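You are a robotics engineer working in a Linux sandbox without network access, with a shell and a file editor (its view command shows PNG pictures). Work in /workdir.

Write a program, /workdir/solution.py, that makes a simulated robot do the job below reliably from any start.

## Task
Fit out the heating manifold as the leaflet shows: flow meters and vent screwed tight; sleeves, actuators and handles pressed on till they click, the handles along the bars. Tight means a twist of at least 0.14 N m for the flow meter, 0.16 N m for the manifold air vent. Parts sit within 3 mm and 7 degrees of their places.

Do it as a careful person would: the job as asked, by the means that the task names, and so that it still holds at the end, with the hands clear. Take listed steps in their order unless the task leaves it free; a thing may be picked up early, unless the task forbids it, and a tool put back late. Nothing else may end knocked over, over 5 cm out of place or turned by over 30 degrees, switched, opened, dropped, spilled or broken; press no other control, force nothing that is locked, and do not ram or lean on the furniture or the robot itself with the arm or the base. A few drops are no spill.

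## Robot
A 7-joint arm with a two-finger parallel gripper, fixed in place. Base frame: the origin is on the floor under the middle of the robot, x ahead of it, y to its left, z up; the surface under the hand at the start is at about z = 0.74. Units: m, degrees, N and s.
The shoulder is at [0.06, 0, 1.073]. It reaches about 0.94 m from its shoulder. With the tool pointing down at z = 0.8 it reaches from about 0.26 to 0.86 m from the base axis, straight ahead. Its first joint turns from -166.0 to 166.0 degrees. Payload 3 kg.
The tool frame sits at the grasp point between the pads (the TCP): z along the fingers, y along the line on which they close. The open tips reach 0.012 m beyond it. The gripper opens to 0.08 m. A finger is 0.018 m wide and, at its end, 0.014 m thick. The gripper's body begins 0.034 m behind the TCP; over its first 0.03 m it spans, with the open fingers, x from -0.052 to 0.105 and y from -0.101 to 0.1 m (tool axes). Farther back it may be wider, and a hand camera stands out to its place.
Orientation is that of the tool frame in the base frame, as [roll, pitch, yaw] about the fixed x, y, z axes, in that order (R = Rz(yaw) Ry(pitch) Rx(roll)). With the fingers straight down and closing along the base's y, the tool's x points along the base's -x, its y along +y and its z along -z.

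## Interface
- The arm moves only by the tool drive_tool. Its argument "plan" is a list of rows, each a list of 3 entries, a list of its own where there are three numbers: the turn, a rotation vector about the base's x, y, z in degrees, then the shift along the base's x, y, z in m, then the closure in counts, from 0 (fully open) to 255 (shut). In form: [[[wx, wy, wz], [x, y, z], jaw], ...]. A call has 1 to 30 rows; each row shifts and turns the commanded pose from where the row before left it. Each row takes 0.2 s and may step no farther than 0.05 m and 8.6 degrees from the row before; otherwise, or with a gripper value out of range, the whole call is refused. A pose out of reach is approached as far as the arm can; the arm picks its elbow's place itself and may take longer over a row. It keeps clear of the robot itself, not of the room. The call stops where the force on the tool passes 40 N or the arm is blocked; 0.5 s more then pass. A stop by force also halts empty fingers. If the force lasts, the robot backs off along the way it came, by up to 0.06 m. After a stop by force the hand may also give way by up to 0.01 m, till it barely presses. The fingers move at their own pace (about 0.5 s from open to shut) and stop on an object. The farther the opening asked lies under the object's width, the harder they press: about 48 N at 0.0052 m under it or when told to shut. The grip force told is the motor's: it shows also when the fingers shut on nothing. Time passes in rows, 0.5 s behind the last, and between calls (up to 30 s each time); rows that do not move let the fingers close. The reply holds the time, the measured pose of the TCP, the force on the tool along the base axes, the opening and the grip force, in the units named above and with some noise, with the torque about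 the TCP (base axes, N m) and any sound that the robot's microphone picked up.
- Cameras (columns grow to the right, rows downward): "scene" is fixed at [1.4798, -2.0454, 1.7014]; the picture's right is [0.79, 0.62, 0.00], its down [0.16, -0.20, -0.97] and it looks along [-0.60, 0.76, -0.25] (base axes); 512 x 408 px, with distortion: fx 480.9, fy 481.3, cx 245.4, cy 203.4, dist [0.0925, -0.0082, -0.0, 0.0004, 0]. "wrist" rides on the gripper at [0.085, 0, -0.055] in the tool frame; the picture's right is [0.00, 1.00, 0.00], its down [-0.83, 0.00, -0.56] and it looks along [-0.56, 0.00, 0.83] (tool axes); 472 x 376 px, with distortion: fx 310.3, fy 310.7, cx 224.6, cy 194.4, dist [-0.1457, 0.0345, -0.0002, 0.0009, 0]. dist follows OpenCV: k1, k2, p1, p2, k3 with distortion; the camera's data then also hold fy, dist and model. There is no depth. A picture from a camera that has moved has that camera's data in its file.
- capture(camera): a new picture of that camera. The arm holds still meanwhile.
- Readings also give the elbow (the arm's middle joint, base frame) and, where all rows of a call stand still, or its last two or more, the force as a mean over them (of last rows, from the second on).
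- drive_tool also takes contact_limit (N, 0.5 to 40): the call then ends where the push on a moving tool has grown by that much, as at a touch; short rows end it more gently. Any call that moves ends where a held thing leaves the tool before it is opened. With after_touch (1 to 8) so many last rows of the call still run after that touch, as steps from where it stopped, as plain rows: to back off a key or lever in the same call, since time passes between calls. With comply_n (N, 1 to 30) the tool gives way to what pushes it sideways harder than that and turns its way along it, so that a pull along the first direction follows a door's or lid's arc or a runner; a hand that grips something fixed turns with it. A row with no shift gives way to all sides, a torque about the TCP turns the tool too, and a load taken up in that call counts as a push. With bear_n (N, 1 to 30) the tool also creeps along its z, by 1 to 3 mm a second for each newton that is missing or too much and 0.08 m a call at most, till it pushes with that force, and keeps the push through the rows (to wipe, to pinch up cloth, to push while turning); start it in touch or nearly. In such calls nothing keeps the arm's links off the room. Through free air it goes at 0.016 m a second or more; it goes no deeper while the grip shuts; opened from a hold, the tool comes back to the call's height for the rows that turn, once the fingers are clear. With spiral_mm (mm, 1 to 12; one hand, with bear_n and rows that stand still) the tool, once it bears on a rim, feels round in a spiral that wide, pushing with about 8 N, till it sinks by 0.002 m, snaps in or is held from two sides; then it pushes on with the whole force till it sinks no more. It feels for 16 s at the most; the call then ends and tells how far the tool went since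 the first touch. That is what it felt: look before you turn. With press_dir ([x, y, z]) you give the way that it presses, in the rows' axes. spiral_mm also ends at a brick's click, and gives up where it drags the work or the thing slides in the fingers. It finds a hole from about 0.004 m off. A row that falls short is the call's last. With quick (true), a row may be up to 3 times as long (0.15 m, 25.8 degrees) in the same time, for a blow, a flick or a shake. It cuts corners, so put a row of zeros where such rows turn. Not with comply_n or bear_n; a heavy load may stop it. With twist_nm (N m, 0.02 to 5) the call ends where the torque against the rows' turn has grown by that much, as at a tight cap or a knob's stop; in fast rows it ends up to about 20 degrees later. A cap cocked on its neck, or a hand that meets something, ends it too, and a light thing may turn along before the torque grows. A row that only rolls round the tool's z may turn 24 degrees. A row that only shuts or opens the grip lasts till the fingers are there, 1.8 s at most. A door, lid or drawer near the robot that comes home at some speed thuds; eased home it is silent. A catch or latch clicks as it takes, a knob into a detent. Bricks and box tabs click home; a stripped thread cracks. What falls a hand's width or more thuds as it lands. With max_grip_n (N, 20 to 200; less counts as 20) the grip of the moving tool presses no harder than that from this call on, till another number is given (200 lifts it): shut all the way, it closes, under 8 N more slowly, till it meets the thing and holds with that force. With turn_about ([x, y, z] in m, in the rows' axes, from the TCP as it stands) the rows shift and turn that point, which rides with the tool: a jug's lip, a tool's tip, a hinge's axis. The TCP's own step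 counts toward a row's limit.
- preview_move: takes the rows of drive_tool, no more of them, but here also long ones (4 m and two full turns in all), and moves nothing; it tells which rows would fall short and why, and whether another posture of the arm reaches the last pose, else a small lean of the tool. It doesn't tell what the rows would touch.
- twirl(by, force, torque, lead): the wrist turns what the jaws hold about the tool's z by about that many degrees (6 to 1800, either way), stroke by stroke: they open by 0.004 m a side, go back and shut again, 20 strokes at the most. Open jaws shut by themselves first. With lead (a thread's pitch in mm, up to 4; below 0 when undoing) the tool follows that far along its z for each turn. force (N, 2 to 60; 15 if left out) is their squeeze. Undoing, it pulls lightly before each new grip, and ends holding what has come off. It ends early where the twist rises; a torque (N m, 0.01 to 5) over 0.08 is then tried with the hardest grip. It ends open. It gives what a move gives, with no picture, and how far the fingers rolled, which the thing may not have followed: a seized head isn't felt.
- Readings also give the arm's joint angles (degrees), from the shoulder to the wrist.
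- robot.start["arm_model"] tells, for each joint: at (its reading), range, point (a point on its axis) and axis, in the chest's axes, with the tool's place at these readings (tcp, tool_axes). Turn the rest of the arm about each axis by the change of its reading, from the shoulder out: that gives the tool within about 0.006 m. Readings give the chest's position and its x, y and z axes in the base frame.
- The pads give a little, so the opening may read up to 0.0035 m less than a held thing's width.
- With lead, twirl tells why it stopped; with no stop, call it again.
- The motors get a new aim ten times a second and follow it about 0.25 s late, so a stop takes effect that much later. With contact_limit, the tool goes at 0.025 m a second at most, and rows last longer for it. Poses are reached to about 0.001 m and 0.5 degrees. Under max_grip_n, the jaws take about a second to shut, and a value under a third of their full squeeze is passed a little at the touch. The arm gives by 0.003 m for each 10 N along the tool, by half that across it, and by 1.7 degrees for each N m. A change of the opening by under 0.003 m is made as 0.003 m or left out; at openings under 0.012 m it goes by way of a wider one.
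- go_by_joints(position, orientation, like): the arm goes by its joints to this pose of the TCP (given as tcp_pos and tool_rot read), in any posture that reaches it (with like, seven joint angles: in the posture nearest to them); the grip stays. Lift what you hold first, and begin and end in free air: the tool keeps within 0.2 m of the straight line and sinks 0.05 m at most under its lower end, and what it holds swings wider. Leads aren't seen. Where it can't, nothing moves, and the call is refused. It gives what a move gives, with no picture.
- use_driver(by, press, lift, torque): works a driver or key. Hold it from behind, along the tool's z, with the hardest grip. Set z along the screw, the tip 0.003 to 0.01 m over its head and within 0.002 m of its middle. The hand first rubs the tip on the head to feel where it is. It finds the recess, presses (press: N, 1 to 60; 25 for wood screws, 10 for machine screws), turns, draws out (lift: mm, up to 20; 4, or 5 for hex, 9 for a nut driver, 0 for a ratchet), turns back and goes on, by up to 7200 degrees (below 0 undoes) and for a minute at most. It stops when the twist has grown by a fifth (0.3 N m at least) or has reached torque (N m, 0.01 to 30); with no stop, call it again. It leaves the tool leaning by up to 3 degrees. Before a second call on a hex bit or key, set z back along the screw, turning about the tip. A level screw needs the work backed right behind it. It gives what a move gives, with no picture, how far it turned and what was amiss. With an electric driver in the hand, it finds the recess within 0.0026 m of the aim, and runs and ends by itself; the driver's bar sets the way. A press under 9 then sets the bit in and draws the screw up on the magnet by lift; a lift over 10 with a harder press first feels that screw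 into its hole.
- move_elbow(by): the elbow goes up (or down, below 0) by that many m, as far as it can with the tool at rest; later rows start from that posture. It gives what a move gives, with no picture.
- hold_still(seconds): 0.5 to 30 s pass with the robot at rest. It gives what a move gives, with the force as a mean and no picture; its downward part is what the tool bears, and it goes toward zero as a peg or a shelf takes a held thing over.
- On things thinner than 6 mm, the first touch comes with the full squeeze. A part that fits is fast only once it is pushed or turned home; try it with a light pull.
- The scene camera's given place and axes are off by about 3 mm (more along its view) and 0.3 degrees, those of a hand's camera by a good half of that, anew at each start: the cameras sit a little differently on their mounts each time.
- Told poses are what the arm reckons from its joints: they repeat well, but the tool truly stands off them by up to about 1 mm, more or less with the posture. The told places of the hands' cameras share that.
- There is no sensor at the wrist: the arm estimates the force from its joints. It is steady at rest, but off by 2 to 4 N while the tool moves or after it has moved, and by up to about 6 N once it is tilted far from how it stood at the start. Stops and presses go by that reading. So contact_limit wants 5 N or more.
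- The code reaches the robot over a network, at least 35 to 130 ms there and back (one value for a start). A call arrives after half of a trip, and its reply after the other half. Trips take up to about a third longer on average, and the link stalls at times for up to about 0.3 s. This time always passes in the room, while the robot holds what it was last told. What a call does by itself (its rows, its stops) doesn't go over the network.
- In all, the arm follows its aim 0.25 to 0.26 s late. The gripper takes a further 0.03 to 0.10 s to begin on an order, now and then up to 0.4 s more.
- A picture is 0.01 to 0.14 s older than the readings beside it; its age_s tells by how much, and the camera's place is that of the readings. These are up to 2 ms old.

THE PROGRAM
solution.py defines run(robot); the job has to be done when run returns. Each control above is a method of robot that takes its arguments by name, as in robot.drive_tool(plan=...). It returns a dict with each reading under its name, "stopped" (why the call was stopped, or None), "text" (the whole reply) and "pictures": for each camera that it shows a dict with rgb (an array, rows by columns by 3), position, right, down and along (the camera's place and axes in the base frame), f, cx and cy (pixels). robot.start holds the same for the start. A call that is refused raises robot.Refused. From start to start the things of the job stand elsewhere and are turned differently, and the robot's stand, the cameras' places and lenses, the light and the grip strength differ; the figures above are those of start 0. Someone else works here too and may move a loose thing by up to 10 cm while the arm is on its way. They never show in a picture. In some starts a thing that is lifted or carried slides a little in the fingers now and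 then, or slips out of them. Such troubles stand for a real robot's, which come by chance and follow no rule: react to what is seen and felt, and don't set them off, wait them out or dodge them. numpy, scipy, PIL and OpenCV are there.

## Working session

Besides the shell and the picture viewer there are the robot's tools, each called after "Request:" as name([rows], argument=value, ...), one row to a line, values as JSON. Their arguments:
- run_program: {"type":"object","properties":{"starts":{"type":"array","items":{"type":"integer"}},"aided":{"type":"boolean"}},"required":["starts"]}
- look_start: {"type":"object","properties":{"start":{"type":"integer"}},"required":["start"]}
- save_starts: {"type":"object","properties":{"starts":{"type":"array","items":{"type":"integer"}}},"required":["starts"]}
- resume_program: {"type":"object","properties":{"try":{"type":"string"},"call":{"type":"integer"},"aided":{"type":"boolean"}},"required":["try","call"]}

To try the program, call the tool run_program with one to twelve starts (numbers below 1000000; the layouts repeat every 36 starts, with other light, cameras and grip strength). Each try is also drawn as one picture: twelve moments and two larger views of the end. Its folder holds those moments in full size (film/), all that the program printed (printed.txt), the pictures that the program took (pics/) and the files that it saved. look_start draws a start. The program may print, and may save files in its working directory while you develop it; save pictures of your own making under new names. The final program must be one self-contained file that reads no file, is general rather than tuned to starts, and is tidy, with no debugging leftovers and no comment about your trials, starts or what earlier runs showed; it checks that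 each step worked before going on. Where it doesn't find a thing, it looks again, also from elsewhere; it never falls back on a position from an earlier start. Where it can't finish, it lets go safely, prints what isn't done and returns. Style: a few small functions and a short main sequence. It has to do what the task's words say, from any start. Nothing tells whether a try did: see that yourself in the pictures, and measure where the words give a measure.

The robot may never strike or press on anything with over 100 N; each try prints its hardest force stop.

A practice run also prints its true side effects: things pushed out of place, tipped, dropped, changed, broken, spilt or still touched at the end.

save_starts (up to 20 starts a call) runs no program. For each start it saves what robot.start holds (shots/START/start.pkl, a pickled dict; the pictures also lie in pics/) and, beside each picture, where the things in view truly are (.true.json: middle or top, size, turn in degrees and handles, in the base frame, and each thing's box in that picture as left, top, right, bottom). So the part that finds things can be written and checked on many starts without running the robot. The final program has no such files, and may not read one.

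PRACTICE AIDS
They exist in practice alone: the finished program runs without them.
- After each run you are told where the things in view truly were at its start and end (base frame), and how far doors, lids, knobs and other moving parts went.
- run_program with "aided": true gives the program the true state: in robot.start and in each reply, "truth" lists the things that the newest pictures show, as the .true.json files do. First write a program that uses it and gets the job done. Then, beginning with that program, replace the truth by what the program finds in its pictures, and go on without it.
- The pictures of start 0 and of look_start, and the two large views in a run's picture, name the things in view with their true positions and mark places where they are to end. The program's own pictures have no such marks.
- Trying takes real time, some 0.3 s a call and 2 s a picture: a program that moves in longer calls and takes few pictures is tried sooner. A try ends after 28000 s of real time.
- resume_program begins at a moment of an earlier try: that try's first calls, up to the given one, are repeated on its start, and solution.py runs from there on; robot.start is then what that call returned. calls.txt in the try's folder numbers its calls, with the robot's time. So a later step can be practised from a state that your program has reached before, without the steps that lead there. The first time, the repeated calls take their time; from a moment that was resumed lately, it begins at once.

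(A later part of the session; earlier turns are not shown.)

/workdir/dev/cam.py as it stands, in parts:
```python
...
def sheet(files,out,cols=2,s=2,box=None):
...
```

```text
-- -25 clock: 13.6 | tcp_pos: [0.4865, -0.1974, 1.2201] | tool_rot: [-179.5, -11.8, 155.0] | wrist_force: [0.5, -1.5, -0.6] | wrist_torque: [0.19, -0.05, 0.0] | opening: 0.08 | grasp_force: 0.1
[43.5, -18.1, -58.3, 103.7, -13.3, 97.8, 12.5]
TRUTH [{"name": "valve actuator", "centre": [0.749, 0.351, 0.767], "size": [0.041, 0.041, 0.055], "yaw": -77.0, "tilt": 0, "foot_top_z": [0.74, 0.795]}, {"name": "locking sleeve", "centre": [0.596, 0.167, 0.755], "size": [0.034, 0.034, 0.03], "yaw": -32.0, "tilt": 0, "foot_top_z": [0.74, 0.77]}, {"name": "valve actuator", "centre": [0.801, 0.275, 0.767], "size": [0.041, 0.041, 0.055], "yaw": -77.0, "tilt": 0, "foot_top_z": [0.74, 0.795]}, {"name": "flow meter", "centre": [0.348, 0.605, 0.777], "size": [0.025, 0.025, 0.062], "yaw": -37.0, "tilt": 0, "foot_top_z": [0.746, 0.808]}, {"name": "locking sleeve", "centre": [0.717, 0.23, 0.755], "size": [0.034, 0.034, 0.03], "yaw": -30.0, "tilt": 0, "foot_top_z": [0.74, 0.77]}, {"name": "valve actuator", "centre": [0.838, 0.205, 0.767], "size": [0.041, 0.041, 0.055], "yaw": -37.0, "tilt": 0, "foot_top_z": [0.74, 0.795]}, {"name": "flow meter", "centre": [0.402, 0.565, 0.777], "size": [0.025, 0.025, 0.062], "yaw": -37.0, "tilt": 0, "foot_top_z": [0.746, 0.808]}, {"name": "locking sleeve", "centre": [0.77, 0.139, 0.755], "size": [0.034, 0.034, 0.03], "yaw": -16.0, "tilt": 0, "foot_top_z": [0.74, 0.77]}, {"name": "manifold air vent", "centre": [0.443, 0.619, 0.778], "size": [0.034, 0.034, 0.065], "yaw": -37.0, "tilt": 0, "foot_top_z": [0.746, 0.811]}, {"name": "red butterfly handle", "centre": [0.533, 0.111, 0.751], "size":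 [0.056, 0.02, 0.022], "yaw": -19.0, "tilt": 0, "foot_top_z": [0.74, 0.762]}, {"name": "blue butterfly handle", "centre": [0.657, 0.129, 0.751], "size": [0.056, 0.02, 0.022], "yaw": -56.0, "tilt": 0, "foot_top_z": [0.74, 0.762]}]

start 5: the program ran to its end; ended at 11 s after 9 calls; force stops 0; side effects: none; picture: runs/007_start5/film.png
truly, at the start (base frame, m): valve insert middle [0.275, 0.58, 0.761], turned 3.0 degrees; valve insert middle [0.341, 0.563, 0.761], turned 20.0 degrees; red thermometer middle [0.243, 0.728, 0.757], turned -14.0 degrees; blue thermometer middle [0.309, 0.711, 0.757], turned -14.0 degrees; valve actuator middle [0.746, 0.302, 0.767], turned -83.0 degrees; locking sleeve middle [0.645, 0.247, 0.755], turned -17.0 degrees; valve actuator middle [0.842, 0.311, 0.767], turned -47.0 degrees; flow meter middle [0.292, 0.646, 0.777], turned -14.0 degrees; locking sleeve middle [0.612, 0.195, 0.755], turned -24.0 degrees; valve actuator middle [0.859, 0.214, 0.767], turned -48.0 degrees; flow meter middle [0.358, 0.629, 0.777], turned -14.0 degrees; locking sleeve middle [0.771, 0.096, 0.755], turned -46.0 degrees; manifold air vent middle [0.375, 0.694, 0.778], turned -14.0 degrees; red butterfly handle middle [0.648, 0.115, 0.751], turned -16.0 degrees; blue butterfly handle middle [0.588, 0.035, 0.751], turned -16.0 degrees
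truly, at the end (base frame, m): red thermometer middle [0.243, 0.728, 0.757], turned -14.0 degrees; blue thermometer middle [0.309, 0.711, 0.757], turned -14.0 degrees; valve actuator middle [0.746, 0.302, 0.767], turned -83.0 degrees; locking sleeve middle [0.645, 0.247, 0.755], turned -17.0 degrees; valve actuator middle [0.842, 0.311, 0.767], turned -47.0 degrees; locking sleeve middle [0.612, 0.195, 0.755], turned -24.0 degrees; valve actuator middle [0.859, 0.214, 0.767], turned -48.0 degrees; flow meter middle [0.358, 0.629, 0.777], turned -14.0 degrees; locking sleeve middle [0.771, 0.096, 0.755], turned -46.0 degrees; manifold air vent middle [0.375, 0.694, 0.778], turned -14.0 degrees; red butterfly handle middle [0.648, 0.115, 0.751], turned -16.0 degrees; blue butterfly handle middle [0.588, 0.035, 0.751], turned -16.0 degrees
14.0, "tilt": 0, "foot_top_z": [0.746, 0.808]}, {"name": "locking sleeve", "centre": [0.771, 0.096, 0.755], "size": [0.034, 0.034, 0.03], "yaw": -46.0, "tilt": 0, "foot_top_z": [0.74, 0.77]}, {"name": "manifold air vent", "centre": [0.375, 0.694, 0.778], "size": [0.034, 0.034, 0.065], "yaw": -14.0, "tilt": 0, "foot_top_z": [0.746, 0.811]}, {"name": "red butterfly handle", "centre": [0.648, 0.115, 0.751], "size": [0.056, 0.02, 0.022], "yaw": -16.0, "tilt": 0, "foot_top_z": [0.74, 0.762]}]
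-- -25 clock: 11.0 | tcp_pos: [0.4862, -0.1985, 1.2193] | tool_rot: [179.9, -11.9, 154.7] | wrist_force: [1.3, 1.8, 1.4] | wrist_torque: [0.05, 0.0, 0.03] | opening: 0.0799 | grasp_force: 0.1
[22.1, -11.6, -42.3, 104.1, -6.3, 96.3, 6.5]
TRUTH [{"name": "red thermometer", "centre": [0.243, 0.728, 0.757], "size": [0.039, 0.039, 0.029], "yaw": -14.0, "tilt": 0, "foot_top_z": [0.743, 0.772]}, {"name": "blue thermometer", "centre": [0.309, 0.711, 0.757], "size": [0.039, 0.039, 0.029], "yaw": -14.0, "tilt": 0, "foot_top_z": [0.743, 0.772]}, {"name": "valve actuator", "centre": [0.746, 0.302, 0.767], "size": [0.041, 0.041, 0.055], "yaw": -83.0, "tilt": 0, "foot_top_z": [0.74, 0.795]}, {"name": "locking sleeve", "centre": [0.645, 0.247, 0.755], "size": [0.034, 0.034, 0.03], "yaw": -17.0, "tilt": 0, "foot_top_z": [0.74, 0.77]}, {"name": "valve actuator", "centre": [0.842, 0.311, 0.767], "size": [0.041, 0.041, 0.055], "yaw": -47.0, "tilt": 0, "foot_top_z": [0.74, 0.795]}, {"name": "locking sleeve", "centre": [0.612, 0.195, 0.755], "size": [0.034, 0.034, 0.03], "yaw": -24.0, "tilt": 0, "foot_top_z": [0.74, 0.77]}, {"name": "valve actuator", "centre": [0.859, 0.214, 0.767], "size": [0.041, 0.041, 0.055], "yaw": -48.0, "tilt": 0, "foot_top_z": [0.74, 0.795]}, {"name": "flow meter", "centre": [0.358, 0.629, 0.777], "size": [0.025, 0.025, 0.062], "yaw": -14.0, "tilt": 0, "foot_top_z": [0.746, 0.808]}, {"name": "locking sleeve", "centre": [0.771, 0.096, 0.755], "size": [0.034, 0.034, 0.03], "yaw": -46.0, "tilt": 0, "foot_top_z": [0.74, 0.77]}, {"name": "manifold air vent", "centre": [0.375, 0.694, 0.778], "size": [0.034, 0.034, 0.065], "yaw": -14.0, "tilt": 0, "foot_top_z": [0.746, 0.811]}, {"name": "red butterfly handle", "centre": [0.648, 0.115, 0.751], "size": [0.056, 0.02, 0.022], "yaw":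 -16.0, "tilt": 0, "foot_top_z": [0.74, 0.762]}, {"name": "blue butterfly handle", "centre": [0.588, 0.035, 0.751], "size": [0.056, 0.02, 0.022], "yaw": -16.0, "tilt": 0, "foot_top_z": [0.74, 0.762]}]

start 6: the program ran to its end; ended at 13 s after 9 calls; force stops 0; side effects: none; picture: runs/007_start6/film.png
truly, at the start (base frame, m): valve actuator middle [0.74, 0.46, 0.767], turned -12.0 degrees; locking sleeve middle [0.695, 0.23, 0.755], turned -33.0 degrees; valve actuator middle [0.818, 0.321, 0.767], turned -10.0 degrees; locking sleeve middle [0.826, 0.229, 0.755], turned -41.0 degrees; valve actuator middle [0.918, 0.263, 0.767], turned -7.0 degrees; locking sleeve middle [0.74, 0.078, 0.755], turned -77.0 degrees; red butterfly handle middle [0.649, 0.166, 0.751], turned -9.0 degrees; blue butterfly handle middle [0.734, 0.264, 0.751], turned -44.0 degrees
truly, at the end (base frame, m): valve actuator middle [0.74, 0.46, 0.767], turned -12.0 degrees; locking sleeve middle [0.695, 0.23, 0.755], turned -33.0 degrees; valve actuator middle [0.818, 0.321, 0.767], turned -10.0 degrees; locking sleeve middle [0.826, 0.229, 0.755], turned -41.0 degrees; valve actuator middle [0.918, 0.263, 0.767], turned -7.0 degrees; locking sleeve middle [0.74, 0.078, 0.755], turned -77.0 degrees; red butterfly handle middle [0.649, 0.166, 0.751], turned -9.0 degrees; blue butterfly handle middle [0.734, 0.264, 0.751], turned -44.0 degrees
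1, 0.041, 0.055], "yaw": -10.0, "tilt": 0, "foot_top_z": [0.74, 0.795]}, {"name": "flow meter", "centre": [0.269, 0.591, 0.777], "size": [0.025, 0.025, 0.062], "yaw": -8.0, "tilt": 0, "foot_top_z": [0.746, 0.808]}, {"name": "locking sleeve", "centre": [0.826, 0.229, 0.755], "size": [0.034, 0.034, 0.03], "yaw": -41.0, "tilt": 0, "foot_top_z": [0.74, 0.77]}, {"name": "valve actuator", "centre": [0.918, 0.263, 0.767], "size": [0.041, 0.041, 0.055], "yaw": -7.0, "tilt": 0, "foot_top_z": [0.74, 0.795]}, {"name": "flow meter", "centre": [0.336, 0.582, 0.777], "size": [0.025, 0.025, 0.062], "yaw": -8.0, "tilt": 0, "foot_top_z": [0.746, 0.808]}, {"name": "locking sleeve", "centre": [0.74, 0.078, 0.755], "size": [0.034, 0.034, 0.03], "yaw": -77.0, "tilt": 0, "foot_top_z": [0.74, 0.77]}, {"name": "manifold air vent", "centre": [0.345, 0.649, 0.778], "size": [0.034, 0.034, 0.065], "yaw": -8.0, "tilt": 0, "foot_top_z": [0.746, 0.811]}, {"name": "red butterfly handle", "centre": [0.649, 0.166, 0.751], "size": [0.056, 0.02, 0.022], "yaw": -9.0, "tilt": 0, "foot_top_z": [0.74, 0.762]}]
-- -25 clock: 12.9 | tcp_pos: [0.4871, -0.1977, 1.2202] | tool_rot: [179.9, -11.7, 154.9] | wrist_force: [-0.9, -1.7, -1.5] | wrist_torque: [0.22, -0.06, 0.11] | opening: 0.08 | grasp_force: 0.1
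[2.8, -9.2, -25.2, 104.1, -3.1, 96.0, 3.4]
TRUTH [{"name": "valve actuator", "centre": [0.74, 0.46, 0.767], "size": [0.041, 0.041, 0.055], "yaw": -12.0, "tilt": 0, "foot_top_z": [0.74, 0.795]}, {"name": "locking sleeve", "centre": [0.695, 0.23, 0.755], "size": [0.034, 0.034, 0.03], "yaw": -33.0, "tilt": 0, "foot_top_z": [0.74, 0.77]}, {"name": "valve actuator", "centre": [0.818, 0.321, 0.767], "size": [0.041, 0.041, 0.055], "yaw": -10.0, "tilt": 0, "foot_top_z": [0.74, 0.795]}, {"name": "locking sleeve", "centre": [0.826, 0.229, 0.755], "size": [0.034, 0.034, 0.03], "yaw": -41.0, "tilt": 0, "foot_top_z": [0.74, 0.77]}, {"name": "valve actuator", "centre": [0.918, 0.263, 0.767], "size": [0.041, 0.041, 0.055], "yaw": -7.0, "tilt": 0, "foot_top_z": [0.74, 0.795]}, {"name": "locking sleeve", "centre": [0.74, 0.078, 0.755], "size": [0.034, 0.034, 0.03], "yaw": -77.0, "tilt": 0, "foot_top_z": [0.74, 0.77]}, {"name": "red butterfly handle", "centre": [0.649, 0.166, 0.751], "size": [0.056, 0.02, 0.022], "yaw": -9.0, "tilt": 0, "foot_top_z": [0.74, 0.762]}, {"name": "blue butterfly handle", "centre": [0.734, 0.264, 0.751], "size": [0.056, 0.02, 0.022], "yaw": -44.0, "tilt": 0, "foot_top_z": [0.74, 0.762]}]

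start 7: the program ran to its end; ended at 12 s after 9 calls; force stops 0; side effects: none; picture: runs/007_start7/film.png
truly, at the start (base frame, m): valve insert middle [0.169, 0.607, 0.761], turned -37.0 degrees; valve insert middle [0.223, 0.566, 0.761], turned -20.0 degrees; valve insert middle [0.278, 0.526, 0.761], turned -3.0 degrees; red thermometer middle [0.25, 0.716, 0.757], turned -37.0 degrees; blue thermometer middle [0.305, 0.675, 0.757], turned -37.0 degrees; valve actuator middle [0.771, 0.285, 0.767], turned -34.0 degrees; flow meter middle [0.21, 0.662, 0.777], turned -37.0 degrees; locking sleeve middle [0.706, 0.238, 0.755], turned -65.0 degrees; valve actuator middle [0.865, 0.301, 0.767], turned -47.0 degrees; flow meter middle [0.264, 0.621, 0.777], turned -37.0 degrees; locking sleeve middle [0.691, 0.094, 0.755], turned -66.0 degrees; valve actuator middle [0.902, 0.242, 0.767], turned -47.0 degrees; flow meter middle [0.318, 0.58, 0.777], turned -37.0 degrees; locking sleeve middle [0.782, 0.086, 0.755], turned -18.0 degrees; manifold air vent middle [0.359, 0.634, 0.778], turned -37.0 degrees; blue butterfly handle middle [0.809, 0.181, 0.751], turned -92.0 degrees
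truly, at the end (base frame, m): valve actuator middle [0.771, 0.285, 0.767], turned -34.0 degrees; locking sleeve middle [0.706, 0.238, 0.755], turned -65.0 degrees; valve actuator middle [0.865, 0.301, 0.767], turned -47.0 degrees; locking sleeve middle [0.691, 0.094, 0.755], turned -66.0 degrees; valve actuator middle [0.902, 0.242, 0.767], turned -47.0 degrees; locking sleeve middle [0.782, 0.086, 0.755], turned -18.0 degrees; red butterfly handle middle [0.589, 0.178, 0.751], turned -10.0 degrees; blue butterfly handle middle [0.809, 0.181, 0.751], turned -92.0 degrees
.055], "yaw": -47.0, "tilt": 0, "foot_top_z": [0.74, 0.795]}, {"name": "flow meter", "centre": [0.264, 0.621, 0.777], "size": [0.025, 0.025, 0.062], "yaw": -37.0, "tilt": 0, "foot_top_z": [0.746, 0.808]}, {"name": "locking sleeve", "centre": [0.691, 0.094, 0.755], "size": [0.034, 0.034, 0.03], "yaw": -66.0, "tilt": 0, "foot_top_z": [0.74, 0.77]}, {"name": "valve actuator", "centre": [0.902, 0.242, 0.767], "size": [0.041, 0.041, 0.055], "yaw": -47.0, "tilt": 0, "foot_top_z": [0.74, 0.795]}, {"name": "flow meter", "centre": [0.318, 0.58, 0.777], "size": [0.025, 0.025, 0.062], "yaw": -37.0, "tilt": 0, "foot_top_z": [0.746, 0.808]}, {"name": "locking sleeve", "centre": [0.782, 0.086, 0.755], "size": [0.034, 0.034, 0.03], "yaw": -18.0, "tilt": 0, "foot_top_z": [0.74, 0.77]}, {"name": "manifold air vent", "centre": [0.359, 0.634, 0.778], "size": [0.034, 0.034, 0.065], "yaw": -37.0, "tilt": 0, "foot_top_z": [0.746, 0.811]}, {"name": "red butterfly handle", "centre": [0.589, 0.178, 0.751], "size": [0.056, 0.02, 0.022], "yaw": -10.0, "tilt": 0, "foot_top_z": [0.74, 0.762]}]
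-- -25 clock: 12.1 | tcp_pos: [0.4853, -0.1993, 1.22] | tool_rot: [179.5, -12.2, 154.7] | wrist_force: [0.4, -1.4, 0.1] | wrist_torque: [-0.13, 0.32, -0.1] | opening: 0.0801 | grasp_force: 0.1
[31.7, -13.6, -50.4, 103.7, -8.2, 97.1, 8.3]
TRUTH [{"name": "valve actuator", "centre": [0.771, 0.285, 0.767], "size": [0.041, 0.041, 0.055], "yaw": -34.0, "tilt": 0, "foot_top_z": [0.74, 0.795]}, {"name": "locking sleeve", "centre": [0.706, 0.238, 0.755], "size": [0.034, 0.034, 0.03], "yaw": -65.0, "tilt": 0, "foot_top_z": [0.74, 0.77]}, {"name": "valve actuator", "centre": [0.865, 0.301, 0.767], "size": [0.041, 0.041, 0.055], "yaw": -47.0, "tilt": 0, "foot_top_z": [0.74, 0.795]}, {"name": "locking sleeve", "centre": [0.691, 0.094, 0.755], "size": [0.034, 0.034, 0.03], "yaw": -66.0, "tilt": 0, "foot_top_z": [0.74, 0.77]}, {"name": "valve actuator", "centre": [0.902, 0.242, 0.767], "size": [0.041, 0.041, 0.055], "yaw": -47.0, "tilt": 0, "foot_top_z": [0.74, 0.795]}, {"name": "locking sleeve", "centre": [0.782, 0.086, 0.755], "size": [0.034, 0.034, 0.03], "yaw": -18.0, "tilt": 0, "foot_top_z": [0.74, 0.77]}, {"name": "red butterfly handle", "centre": [0.589, 0.178, 0.751], "size": [0.056, 0.02, 0.022], "yaw": -10.0, "tilt": 0, "foot_top_z": [0.74, 0.762]}, {"name": "blue butterfly handle", "centre": [0.809, 0.181, 0.751], "size": [0.056, 0.02, 0.022], "yaw": -92.0, "tilt": 0, "foot_top_z": [0.74, 0.762]}]

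start 8: the program ran to its end; ended at 13 s after 9 calls; force stops 0; side effects: none; picture: runs/007_start8/film.png
truly, at the start (base frame, m): valve insert middle [0.202, 0.683, 0.761], turned -70.0 degrees; valve insert middle [0.225, 0.619, 0.761], turned -53.0 degrees; valve insert middle [0.248, 0.555, 0.761], turned -36.0 degrees; red thermometer middle [0.33, 0.728, 0.757], turned -70.0 degrees; valve actuator middle [0.744, 0.301, 0.767], turned -30.0 degrees; flow meter middle [0.266, 0.705, 0.777], turned -70.0 degrees; locking sleeve middle [0.694, 0.257, 0.755], turned -71.0 degrees; valve actuator middle [0.815, 0.359, 0.767], turned -75.0 degrees; flow meter middle [0.289, 0.641, 0.777], turned -70.0 degrees; locking sleeve middle [0.759, 0.174, 0.755], turned -17.0 degrees; valve actuator middle [0.843, 0.23, 0.767], turned -28.0 degrees; flow meter middle [0.312, 0.577, 0.777], turned -70.0 degrees; locking sleeve middle [0.72, -0.002, 0.755], turned -46.0 degrees; manifold air vent middle [0.376, 0.6, 0.778], turned -70.0 degrees; red butterfly handle middle [0.528, 0.146, 0.751], turned -23.0 degrees; blue butterfly handle middle [0.643, 0.133, 0.751], turned -14.0 degrees
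truly, at the end (base frame, m): valve insert middle [0.225, 0.619, 0.761], turned -53.0 degrees; valve insert middle [0.248, 0.555, 0.761], turned -36.0 degrees; red thermometer middle [0.33, 0.728, 0.757], turned -70.0 degrees; valve actuator middle [0.744, 0.301, 0.767], turned -30.0 degrees; flow meter middle [0.266, 0.705, 0.777], turned -70.0 degrees; locking sleeve middle [0.694, 0.257, 0.755], turned -71.0 degrees; valve actuator middle [0.815, 0.359, 0.767], turned -75.0 degrees; flow meter middle [0.289, 0.641, 0.777], turned -70.0 degrees; locking sleeve middle [0.759, 0.174, 0.755], turned -17.0 degrees; valve actuator middle [0.843, 0.23, 0.767], turned -28.0 degrees; flow meter middle [0.312, 0.577, 0.777], turned -70.0 degrees; locking sleeve middle [0.72, -0.002, 0.755], turned -46.0 degrees; manifold air vent middle [0.376, 0.6, 0.778], turned -70.0 degrees; red butterfly handle middle [0.528, 0.146, 0.751], turned -23.0 degrees; blue butterfly handle middle [0.643, 0.133, 0.751], turned -14.0 degrees
.02, 0.022], "yaw": -23.0, "tilt": 0, "foot_top_z": [0.74, 0.762]}]
-- -25 clock: 13.3 | tcp_pos: [0.4867, -0.1992, 1.2199] | tool_rot: [-180.0, -12.2, 155.0] | wrist_force: [1.4, 1.5, 2.3] | wrist_torque: [-0.13, 0.17, 0.07] | opening: 0.08 | grasp_force: 0.2
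[74.6, -50.6, -64.9, 100.3, -38.4, 112.0, 36.1]
TRUTH [{"name": "valve insert", "centre": [0.225, 0.619, 0.761], "size": [0.024, 0.02, 0.036], "yaw": -53.0, "tilt": 0, "foot_top_z": [0.743, 0.779]}, {"name": "valve insert", "centre": [0.248, 0.555, 0.761], "size": [0.024, 0.02, 0.036], "yaw": -36.0, "tilt": 0, "foot_top_z": [0.743, 0.779]}, {"name": "red thermometer", "centre": [0.33, 0.728, 0.757], "size": [0.039, 0.039, 0.029], "yaw": -70.0, "tilt": 0, "foot_top_z": [0.743, 0.772]}, {"name": "valve actuator", "centre": [0.744, 0.301, 0.767], "size": [0.041, 0.041, 0.055], "yaw": -30.0, "tilt": 0, "foot_top_z": [0.74, 0.795]}, {"name": "flow meter", "centre": [0.266, 0.705, 0.777], "size": [0.025, 0.025, 0.062], "yaw": -70.0, "tilt": 0, "foot_top_z": [0.746, 0.808]}, {"name": "locking sleeve", "centre": [0.694, 0.257, 0.755], "size": [0.034, 0.034, 0.03], "yaw": -71.0, "tilt": 0, "foot_top_z": [0.74, 0.77]}, {"name": "valve actuator", "centre": [0.815, 0.359, 0.767], "size": [0.041, 0.041, 0.055], "yaw": -75.0, "tilt": 0, "foot_top_z": [0.74, 0.795]}, {"name": "flow meter", "centre": [0.289, 0.641, 0.777], "size": [0.025, 0.025, 0.062], "yaw": -70.0, "tilt": 0, "foot_top_z": [0.746, 0.808]}, {"name": "locking sleeve", "centre": [0.759, 0.174, 0.755], "size": [0.034, 0.034, 0.03], "yaw": -17.0, "tilt": 0, "foot_top_z": [0.74, 0.77]}, {"name": "valve actuator", "centre": [0.843, 0.23, 0.767], "size": [0.041, 0.041, 0.055], "yaw": -28.0, "tilt": 0, "foot_top_z": [0.74, 0.795]}, {"name": "flow meter", "centre": [0.312, 0.577, 0.777], "size": [0.025, 0.025, 0.062], "yaw": -70.0, "tilt": 0, "foot_top_z": [0.746, 0.808]}, {"name": "locking sleeve", "centre": [0.72, -0.002, 0.755], "size": [0.034, 0.034, 0.03], "yaw": -46.0, "tilt": 0, "foot_top_z": [0.74, 0.77]}, {"name": "manifold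 air vent", "centre": [0.376, 0.6, 0.778], "size": [0.034, 0.034, 0.065], "yaw": -70.0, "tilt": 0, "foot_top_z": [0.746, 0.811]}, {"name": "red butterfly handle", "centre": [0.528, 0.146, 0.751], "size": [0.056, 0.02, 0.022], "yaw": -23.0, "tilt": 0, "foot_top_z": [0.74, 0.762]}, {"name": "blue butterfly handle", "centre": [0.643, 0.133, 0.751], "size": [0.056, 0.02, 0.022], "yaw": -14.0, "tilt": 0, "foot_top_z": [0.74, 0.762]}]

start 11: the program ran to its end; ended at 14 s after 9 calls; force stops 0; side effects: none; picture: runs/007_start11/film.png
truly, at the start (base frame, m): valve insert middle [0.177, 0.656, 0.761], turned -58.0 degrees; valve insert middle [0.212, 0.598, 0.761], turned -41.0 degrees; valve insert middle [0.248, 0.54, 0.761], turned -24.0 degrees; red thermometer middle [0.293, 0.727, 0.757], turned -58.0 degrees; blue thermometer middle [0.328, 0.669, 0.757], turned -58.0 degrees; valve actuator middle [0.795, 0.383, 0.767], turned -41.0 degrees; flow meter middle [0.235, 0.691, 0.777], turned -58.0 degrees; locking sleeve middle [0.52, 0.202, 0.755], turned -28.0 degrees; valve actuator middle [0.76, 0.241, 0.767], turned -63.0 degrees; flow meter middle [0.27, 0.633, 0.777], turned -58.0 degrees; locking sleeve middle [0.806, 0.2, 0.755], turned -50.0 degrees; valve actuator middle [0.894, 0.262, 0.767], turned -58.0 degrees; flow meter middle [0.306, 0.575, 0.777], turned -58.0 degrees; locking sleeve middle [0.792, 0.103, 0.755], turned -55.0 degrees; manifold air vent middle [0.364, 0.611, 0.778], turned -58.0 degrees; red butterfly handle middle [0.555, 0.077, 0.751], turned -11.0 degrees
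truly, at the end (base frame, m): red thermometer middle [0.293, 0.727, 0.757], turned -58.0 degrees; blue thermometer middle [0.328, 0.669, 0.757], turned -58.0 degrees; valve actuator middle [0.795, 0.383, 0.767], turned -41.0 degrees; locking sleeve middle [0.52, 0.202, 0.755], turned -28.0 degrees; valve actuator middle [0.76, 0.241, 0.767], turned -63.0 degrees; locking sleeve middle [0.806, 0.2, 0.755], turned -50.0 degrees; valve actuator middle [0.894, 0.262, 0.767], turned -58.0 degrees; locking sleeve middle [0.792, 0.103, 0.755], turned -55.0 degrees; manifold air vent middle [0.364, 0.611, 0.778], turned -58.0 degrees; red butterfly handle middle [0.555, 0.077, 0.751], turned -11.0 degrees; blue butterfly handle middle [0.63, 0.013, 0.751], turned -65.0 degrees
w": -58.0, "tilt": 0, "foot_top_z": [0.74, 0.795]}, {"name": "flow meter", "centre": [0.306, 0.575, 0.777], "size": [0.025, 0.025, 0.062], "yaw": -58.0, "tilt": 0, "foot_top_z": [0.746, 0.808]}, {"name": "locking sleeve", "centre": [0.792, 0.103, 0.755], "size": [0.034, 0.034, 0.03], "yaw": -55.0, "tilt": 0, "foot_top_z": [0.74, 0.77]}, {"name": "manifold air vent", "centre": [0.364, 0.611, 0.778], "size": [0.034, 0.034, 0.065], "yaw": -58.0, "tilt": 0, "foot_top_z": [0.746, 0.811]}, {"name": "red butterfly handle", "centre": [0.555, 0.077, 0.751], "size": [0.056, 0.02, 0.022], "yaw": -11.0, "tilt": 0, "foot_top_z": [0.74, 0.762]}]
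-- -25 clock: 14.2 | tcp_pos: [0.4863, -0.2, 1.2187] | tool_rot: [179.9, -11.6, 155.0] | wrist_force: [0.9, 0.0, -0.2] | wrist_torque: [-0.07, 0.02, -0.04] | opening: 0.08 | grasp_force: 0.1
[45.2, -19.3, -59.8, 103.9, -13.9, 97.5, 13.1]
TRUTH [{"name": "red thermometer", "centre": [0.293, 0.727, 0.757], "size": [0.039, 0.039, 0.029], "yaw": -58.0, "tilt": 0, "foot_top_z": [0.743, 0.772]}, {"name": "blue thermometer", "centre": [0.328, 0.669, 0.757], "size": [0.039, 0.039, 0.029], "yaw": -58.0, "tilt": 0, "foot_top_z": [0.743, 0.772]}, {"name": "valve actuator", "centre": [0.795, 0.383, 0.767], "size": [0.041, 0.041, 0.055], "yaw": -41.0, "tilt": 0, "foot_top_z": [0.74, 0.795]}, {"name": "locking sleeve", "centre": [0.52, 0.202, 0.755], "size": [0.034, 0.034, 0.03], "yaw": -28.0, "tilt": 0, "foot_top_z": [0.74, 0.77]}, {"name": "valve actuator", "centre": [0.76, 0.241, 0.767], "size": [0.041, 0.041, 0.055], "yaw": -63.0, "tilt": 0, "foot_top_z": [0.74, 0.795]}, {"name": "locking sleeve", "centre": [0.806, 0.2, 0.755], "size": [0.034, 0.034, 0.03], "yaw": -50.0, "tilt": 0, "foot_top_z": [0.74, 0.77]}, {"name": "valve actuator", "centre": [0.894, 0.262, 0.767], "size": [0.041, 0.041, 0.055], "yaw": -58.0, "tilt": 0, "foot_top_z": [0.74, 0.795]}, {"name": "locking sleeve", "centre": [0.792, 0.103, 0.755], "size": [0.034, 0.034, 0.03], "yaw": -55.0, "tilt": 0, "foot_top_z": [0.74, 0.77]}, {"name": "manifold air vent", "centre": [0.364, 0.611, 0.778], "size": [0.034, 0.034, 0.065], "yaw": -58.0, "tilt": 0, "foot_top_z": [0.746, 0.811]}, {"name": "red butterfly handle", "centre": [0.555, 0.077, 0.751], "size": [0.056, 0.02, 0.022], "yaw": -11.0, "tilt": 0, "foot_top_z": [0.74, 0.762]}, {"name": "blue butterfly handle", "centre": [0.63, 0.013, 0.751], "size": [0.056, 0.02, 0.022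], "yaw": -65.0, "tilt": 0, "foot_top_z": [0.74, 0.762]}]

start 13: the program ran to its end; ended at 14 s after 9 calls; force stops 0; side effects: none; picture: runs/007_start13/film.png
truly, at the start (base frame, m): valve insert middle [0.44, 0.276, 0.761], turned -77.0 degrees; valve insert middle [0.455, 0.209, 0.761], turned -60.0 degrees; valve insert middle [0.47, 0.143, 0.761], turned -43.0 degrees; red thermometer middle [0.572, 0.306, 0.757], turned -77.0 degrees; blue thermometer middle [0.588, 0.24, 0.757], turned -77.0 degrees; valve actuator middle [0.716, -0.334, 0.767], turned -102.0 degrees; flow meter middle [0.506, 0.291, 0.777], turned -77.0 degrees; locking sleeve middle [0.593, -0.357, 0.755], turned -78.0 degrees; valve actuator middle [0.827, -0.406, 0.767], turned -84.0 degrees; flow meter middle [0.521, 0.225, 0.777], turned -77.0 degrees; locking sleeve middle [0.528, -0.375, 0.755], turned -57.0 degrees; valve actuator middle [0.806, -0.474, 0.767], turned -125.0 degrees; flow meter middle [0.537, 0.159, 0.777], turned -77.0 degrees; locking sleeve middle [0.678, -0.478, 0.755], turned -64.0 degrees; manifold air vent middle [0.603, 0.174, 0.778], turned -77.0 degrees; red butterfly handle middle [0.51, -0.242, 0.751], turned -46.0 degrees
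truly, at the end (base frame, m): valve insert middle [0.455, 0.209, 0.761], turned -60.0 degrees; valve insert middle [0.47, 0.143, 0.761], turned -43.0 degrees; blue thermometer middle [0.588, 0.24, 0.757], turned -77.0 degrees; valve actuator middle [0.716, -0.334, 0.767], turned -102.0 degrees; locking sleeve middle [0.593, -0.357, 0.755], turned -78.0 degrees; valve actuator middle [0.827, -0.406, 0.767], turned -84.0 degrees; flow meter middle [0.521, 0.225, 0.777], turned -77.0 degrees; locking sleeve middle [0.528, -0.375, 0.755], turned -57.0 degrees; valve actuator middle [0.806, -0.474, 0.767], turned -125.0 degrees; flow meter middle [0.537, 0.159, 0.777], turned -77.0 degrees; locking sleeve middle [0.678, -0.478, 0.755], turned -64.0 degrees; manifold air vent middle [0.603, 0.174, 0.778], turned -77.0 degrees; red butterfly handle middle [0.51, -0.242, 0.751], turned -46.0 degrees; blue butterfly handle middle [0.53, -0.491, 0.751], turned -93.0 degrees
": -77.0, "tilt": 0, "foot_top_z": [0.746, 0.811]}, {"name": "red butterfly handle", "centre": [0.51, -0.242, 0.751], "size": [0.056, 0.02, 0.022], "yaw": -46.0, "tilt": 0, "foot_top_z": [0.74, 0.762]}]
-- -25 clock: 13.5 | tcp_pos: [0.4871, -0.1978, 1.2212] | tool_rot: [179.8, -12.0, 155.0] | wrist_force: [0.3, -0.6, -0.4] | wrist_torque: [0.16, 0.12, 0.09] | opening: 0.08 | grasp_force: 0.1
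[17.3, -10.5, -38.1, 103.6, -5.2, 96.6, 5.2]
TRUTH [{"name": "valve insert", "centre": [0.455, 0.209, 0.761], "size": [0.024, 0.02, 0.036], "yaw": -60.0, "tilt": 0, "foot_top_z": [0.743, 0.779]}, {"name": "valve insert", "centre": [0.47, 0.143, 0.761], "size": [0.024, 0.02, 0.036], "yaw": -43.0, "tilt": 0, "foot_top_z": [0.743, 0.779]}, {"name": "blue thermometer", "centre": [0.588, 0.24, 0.757], "size": [0.039, 0.039, 0.029], "yaw": -77.0, "tilt": 0, "foot_top_z": [0.743, 0.772]}, {"name": "valve actuator", "centre": [0.716, -0.334, 0.767], "size": [0.041, 0.041, 0.055], "yaw": -102.0, "tilt": 0, "foot_top_z": [0.74, 0.795]}, {"name": "locking sleeve", "centre": [0.593, -0.357, 0.755], "size": [0.034, 0.034, 0.03], "yaw": -78.0, "tilt": 0, "foot_top_z": [0.74, 0.77]}, {"name": "valve actuator", "centre": [0.827, -0.406, 0.767], "size": [0.041, 0.041, 0.055], "yaw": -84.0, "tilt": 0, "foot_top_z": [0.74, 0.795]}, {"name": "flow meter", "centre": [0.521, 0.225, 0.777], "size": [0.025, 0.025, 0.062], "yaw": -77.0, "tilt": 0, "foot_top_z": [0.746, 0.808]}, {"name": "locking sleeve", "centre": [0.528, -0.375, 0.755], "size": [0.034, 0.034, 0.03], "yaw": -57.0, "tilt": 0, "foot_top_z": [0.74, 0.77]}, {"name": "valve actuator", "centre": [0.806, -0.474, 0.767], "size": [0.041, 0.041, 0.055], "yaw": -125.0, "tilt": 0, "foot_top_z": [0.74, 0.795]}, {"name": "flow meter", "centre": [0.537, 0.159, 0.777], "size": [0.025, 0.025, 0.062], "yaw": -77.0, "tilt": 0, "foot_top_z": [0.746, 0.808]}, {"name": "locking sleeve", "centre": [0.678, -0.478, 0.755], "size": [0.034, 0.034, 0.03], "yaw": -64.0, "tilt": 0, "foot_top_z": [0.74, 0.77]}, {"name": "manifold air vent", "centre": [0.603, 0.174, 0.778], "size": [0.034, 0.034, 0.065], "yaw": -77.0, "tilt": 0, "foot_top_z": [0.746, 0.811]},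 {"name": "red butterfly handle", "centre": [0.51, -0.242, 0.751], "size": [0.056, 0.02, 0.022], "yaw": -46.0, "tilt": 0, "foot_top_z": [0.74, 0.762]}, {"name": "blue butterfly handle", "centre": [0.53, -0.491, 0.751], "size": [0.056, 0.02, 0.022], "yaw": -93.0, "tilt": 0, "foot_top_z": [0.74, 0.762]}]

start 16: the program ran to its end; ended at 13 s after 9 calls; force stops 0; side effects: none; picture: runs/007_start16/film.png
truly, at the start (base frame, m): valve insert middle [0.188, 0.6, 0.761], turned -17.0 degrees; valve insert middle [0.253, 0.58, 0.761], turned 0.0 degrees; valve insert middle [0.318, 0.56, 0.761], turned 17.0 degrees; red thermometer middle [0.227, 0.73, 0.757], turned -17.0 degrees; blue thermometer middle [0.292, 0.71, 0.757], turned -17.0 degrees; valve actuator middle [0.736, 0.438, 0.767], turned -48.0 degrees; flow meter middle [0.207, 0.665, 0.777], turned -17.0 degrees; locking sleeve middle [0.594, 0.242, 0.755], turned -79.0 degrees; valve actuator middle [0.786, 0.359, 0.767], turned -20.0 degrees; flow meter middle [0.272, 0.645, 0.777], turned -17.0 degrees; locking sleeve middle [0.639, 0.322, 0.755], turned -28.0 degrees; valve actuator middle [0.814, 0.238, 0.767], turned -25.0 degrees; flow meter middle [0.337, 0.625, 0.777], turned -17.0 degrees; locking sleeve middle [0.637, 0.195, 0.755], turned -16.0 degrees; manifold air vent middle [0.357, 0.69, 0.778], turned -17.0 degrees; red butterfly handle middle [0.436, 0.243, 0.751], turned -50.0 degrees
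truly, at the end (base frame, m): valve insert middle [0.188, 0.6, 0.761], turned -17.0 degrees; valve insert middle [0.318, 0.56, 0.761], turned 17.0 degrees; red thermometer middle [0.227, 0.73, 0.757], turned -17.0 degrees; blue thermometer middle [0.292, 0.71, 0.757], turned -17.0 degrees; valve actuator middle [0.736, 0.438, 0.767], turned -48.0 degrees; flow meter middle [0.207, 0.665, 0.777], turned -17.0 degrees; locking sleeve middle [0.594, 0.242, 0.755], turned -79.0 degrees; valve actuator middle [0.786, 0.359, 0.767], turned -20.0 degrees; flow meter middle [0.272, 0.645, 0.777], turned -17.0 degrees; locking sleeve middle [0.639, 0.322, 0.755], turned -28.0 degrees; valve actuator middle [0.814, 0.238, 0.767], turned -25.0 degrees; locking sleeve middle [0.637, 0.195, 0.755], turned -16.0 degrees; manifold air vent middle [0.357, 0.69, 0.778], turned -17.0 degrees; red butterfly handle middle [0.436, 0.243, 0.751], turned -50.0 degrees; blue butterfly handle middle [0.599, 0.086, 0.751], turned -82.0 degrees
, 0.022], "yaw": -50.0, "tilt": 0, "foot_top_z": [0.74, 0.762]}]
-- -25 clock: 12.9 | tcp_pos: [0.4845, -0.1976, 1.2206] | tool_rot: [-179.7, -12.0, 154.7] | wrist_force: [-0.9, -0.9, -0.4] | wrist_torque: [0.26, 0.18, -0.01] | opening: 0.08 | grasp_force: 0.1
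[25.9, -12.6, -45.1, 104.1, -7.7, 96.8, 7.5]
TRUTH [{"name": "valve insert", "centre": [0.188, 0.6, 0.761], "size": [0.024, 0.02, 0.036], "yaw": -17.0, "tilt": 0, "foot_top_z": [0.743, 0.779]}, {"name": "valve insert", "centre": [0.318, 0.56, 0.761], "size": [0.024, 0.02, 0.036], "yaw": 17.0, "tilt": 0, "foot_top_z": [0.743, 0.779]}, {"name": "red thermometer", "centre": [0.227, 0.73, 0.757], "size": [0.039, 0.039, 0.029], "yaw": -17.0, "tilt": 0, "foot_top_z": [0.743, 0.772]}, {"name": "blue thermometer", "centre": [0.292, 0.71, 0.757], "size": [0.039, 0.039, 0.029], "yaw": -17.0, "tilt": 0, "foot_top_z": [0.743, 0.772]}, {"name": "valve actuator", "centre": [0.736, 0.438, 0.767], "size": [0.041, 0.041, 0.055], "yaw": -48.0, "tilt": 0, "foot_top_z": [0.74, 0.795]}, {"name": "flow meter", "centre": [0.207, 0.665, 0.777], "size": [0.025, 0.025, 0.062], "yaw": -17.0, "tilt": 0, "foot_top_z": [0.746, 0.808]}, {"name": "locking sleeve", "centre": [0.594, 0.242, 0.755], "size": [0.034, 0.034, 0.03], "yaw": -79.0, "tilt": 0, "foot_top_z": [0.74, 0.77]}, {"name": "valve actuator", "centre": [0.786, 0.359, 0.767], "size": [0.041, 0.041, 0.055], "yaw": -20.0, "tilt": 0, "foot_top_z": [0.74, 0.795]}, {"name": "flow meter", "centre": [0.272, 0.645, 0.777], "size": [0.025, 0.025, 0.062], "yaw": -17.0, "tilt": 0, "foot_top_z": [0.746, 0.808]}, {"name": "locking sleeve", "centre": [0.639, 0.322, 0.755], "size": [0.034, 0.034, 0.03], "yaw": -28.0, "tilt": 0, "foot_top_z": [0.74, 0.77]}, {"name": "valve actuator", "centre": [0.814, 0.238, 0.767], "size": [0.041, 0.041, 0.055], "yaw": -25.0, "tilt": 0, "foot_top_z": [0.74, 0.795]}, {"name": "locking sleeve", "centre": [0.637, 0.195, 0.755], "size": [0.034, 0.034, 0.03], "yaw": -16.0, "tilt": 0, "foot_top_z": [0.74, 0.77]}, {"name": "manifold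 air vent", "centre": [0.357, 0.69, 0.778], "size": [0.034, 0.034, 0.065], "yaw": -17.0, "tilt": 0, "foot_top_z": [0.746, 0.811]}, {"name": "red butterfly handle", "centre": [0.436, 0.243, 0.751], "size": [0.056, 0.02, 0.022], "yaw": -50.0, "tilt": 0, "foot_top_z": [0.74, 0.762]}, {"name": "blue butterfly handle", "centre": [0.599, 0.086, 0.751], "size": [0.056, 0.02, 0.022], "yaw": -82.0, "tilt": 0, "foot_top_z": [0.74, 0.762]}]
```

```bash
cd /workdir; python3 -c "
import sys,glob;sys.path.insert(0,'dev')
from cam import *
fs=[]
for s in (0,6,13): fs+=sorted(glob.glob(f'runs/007_start{s}/pics/*wrist.png'))[1:]
sheet(fs,'/tmp/a.png',4,1)
"
```

```text
(no output)
```

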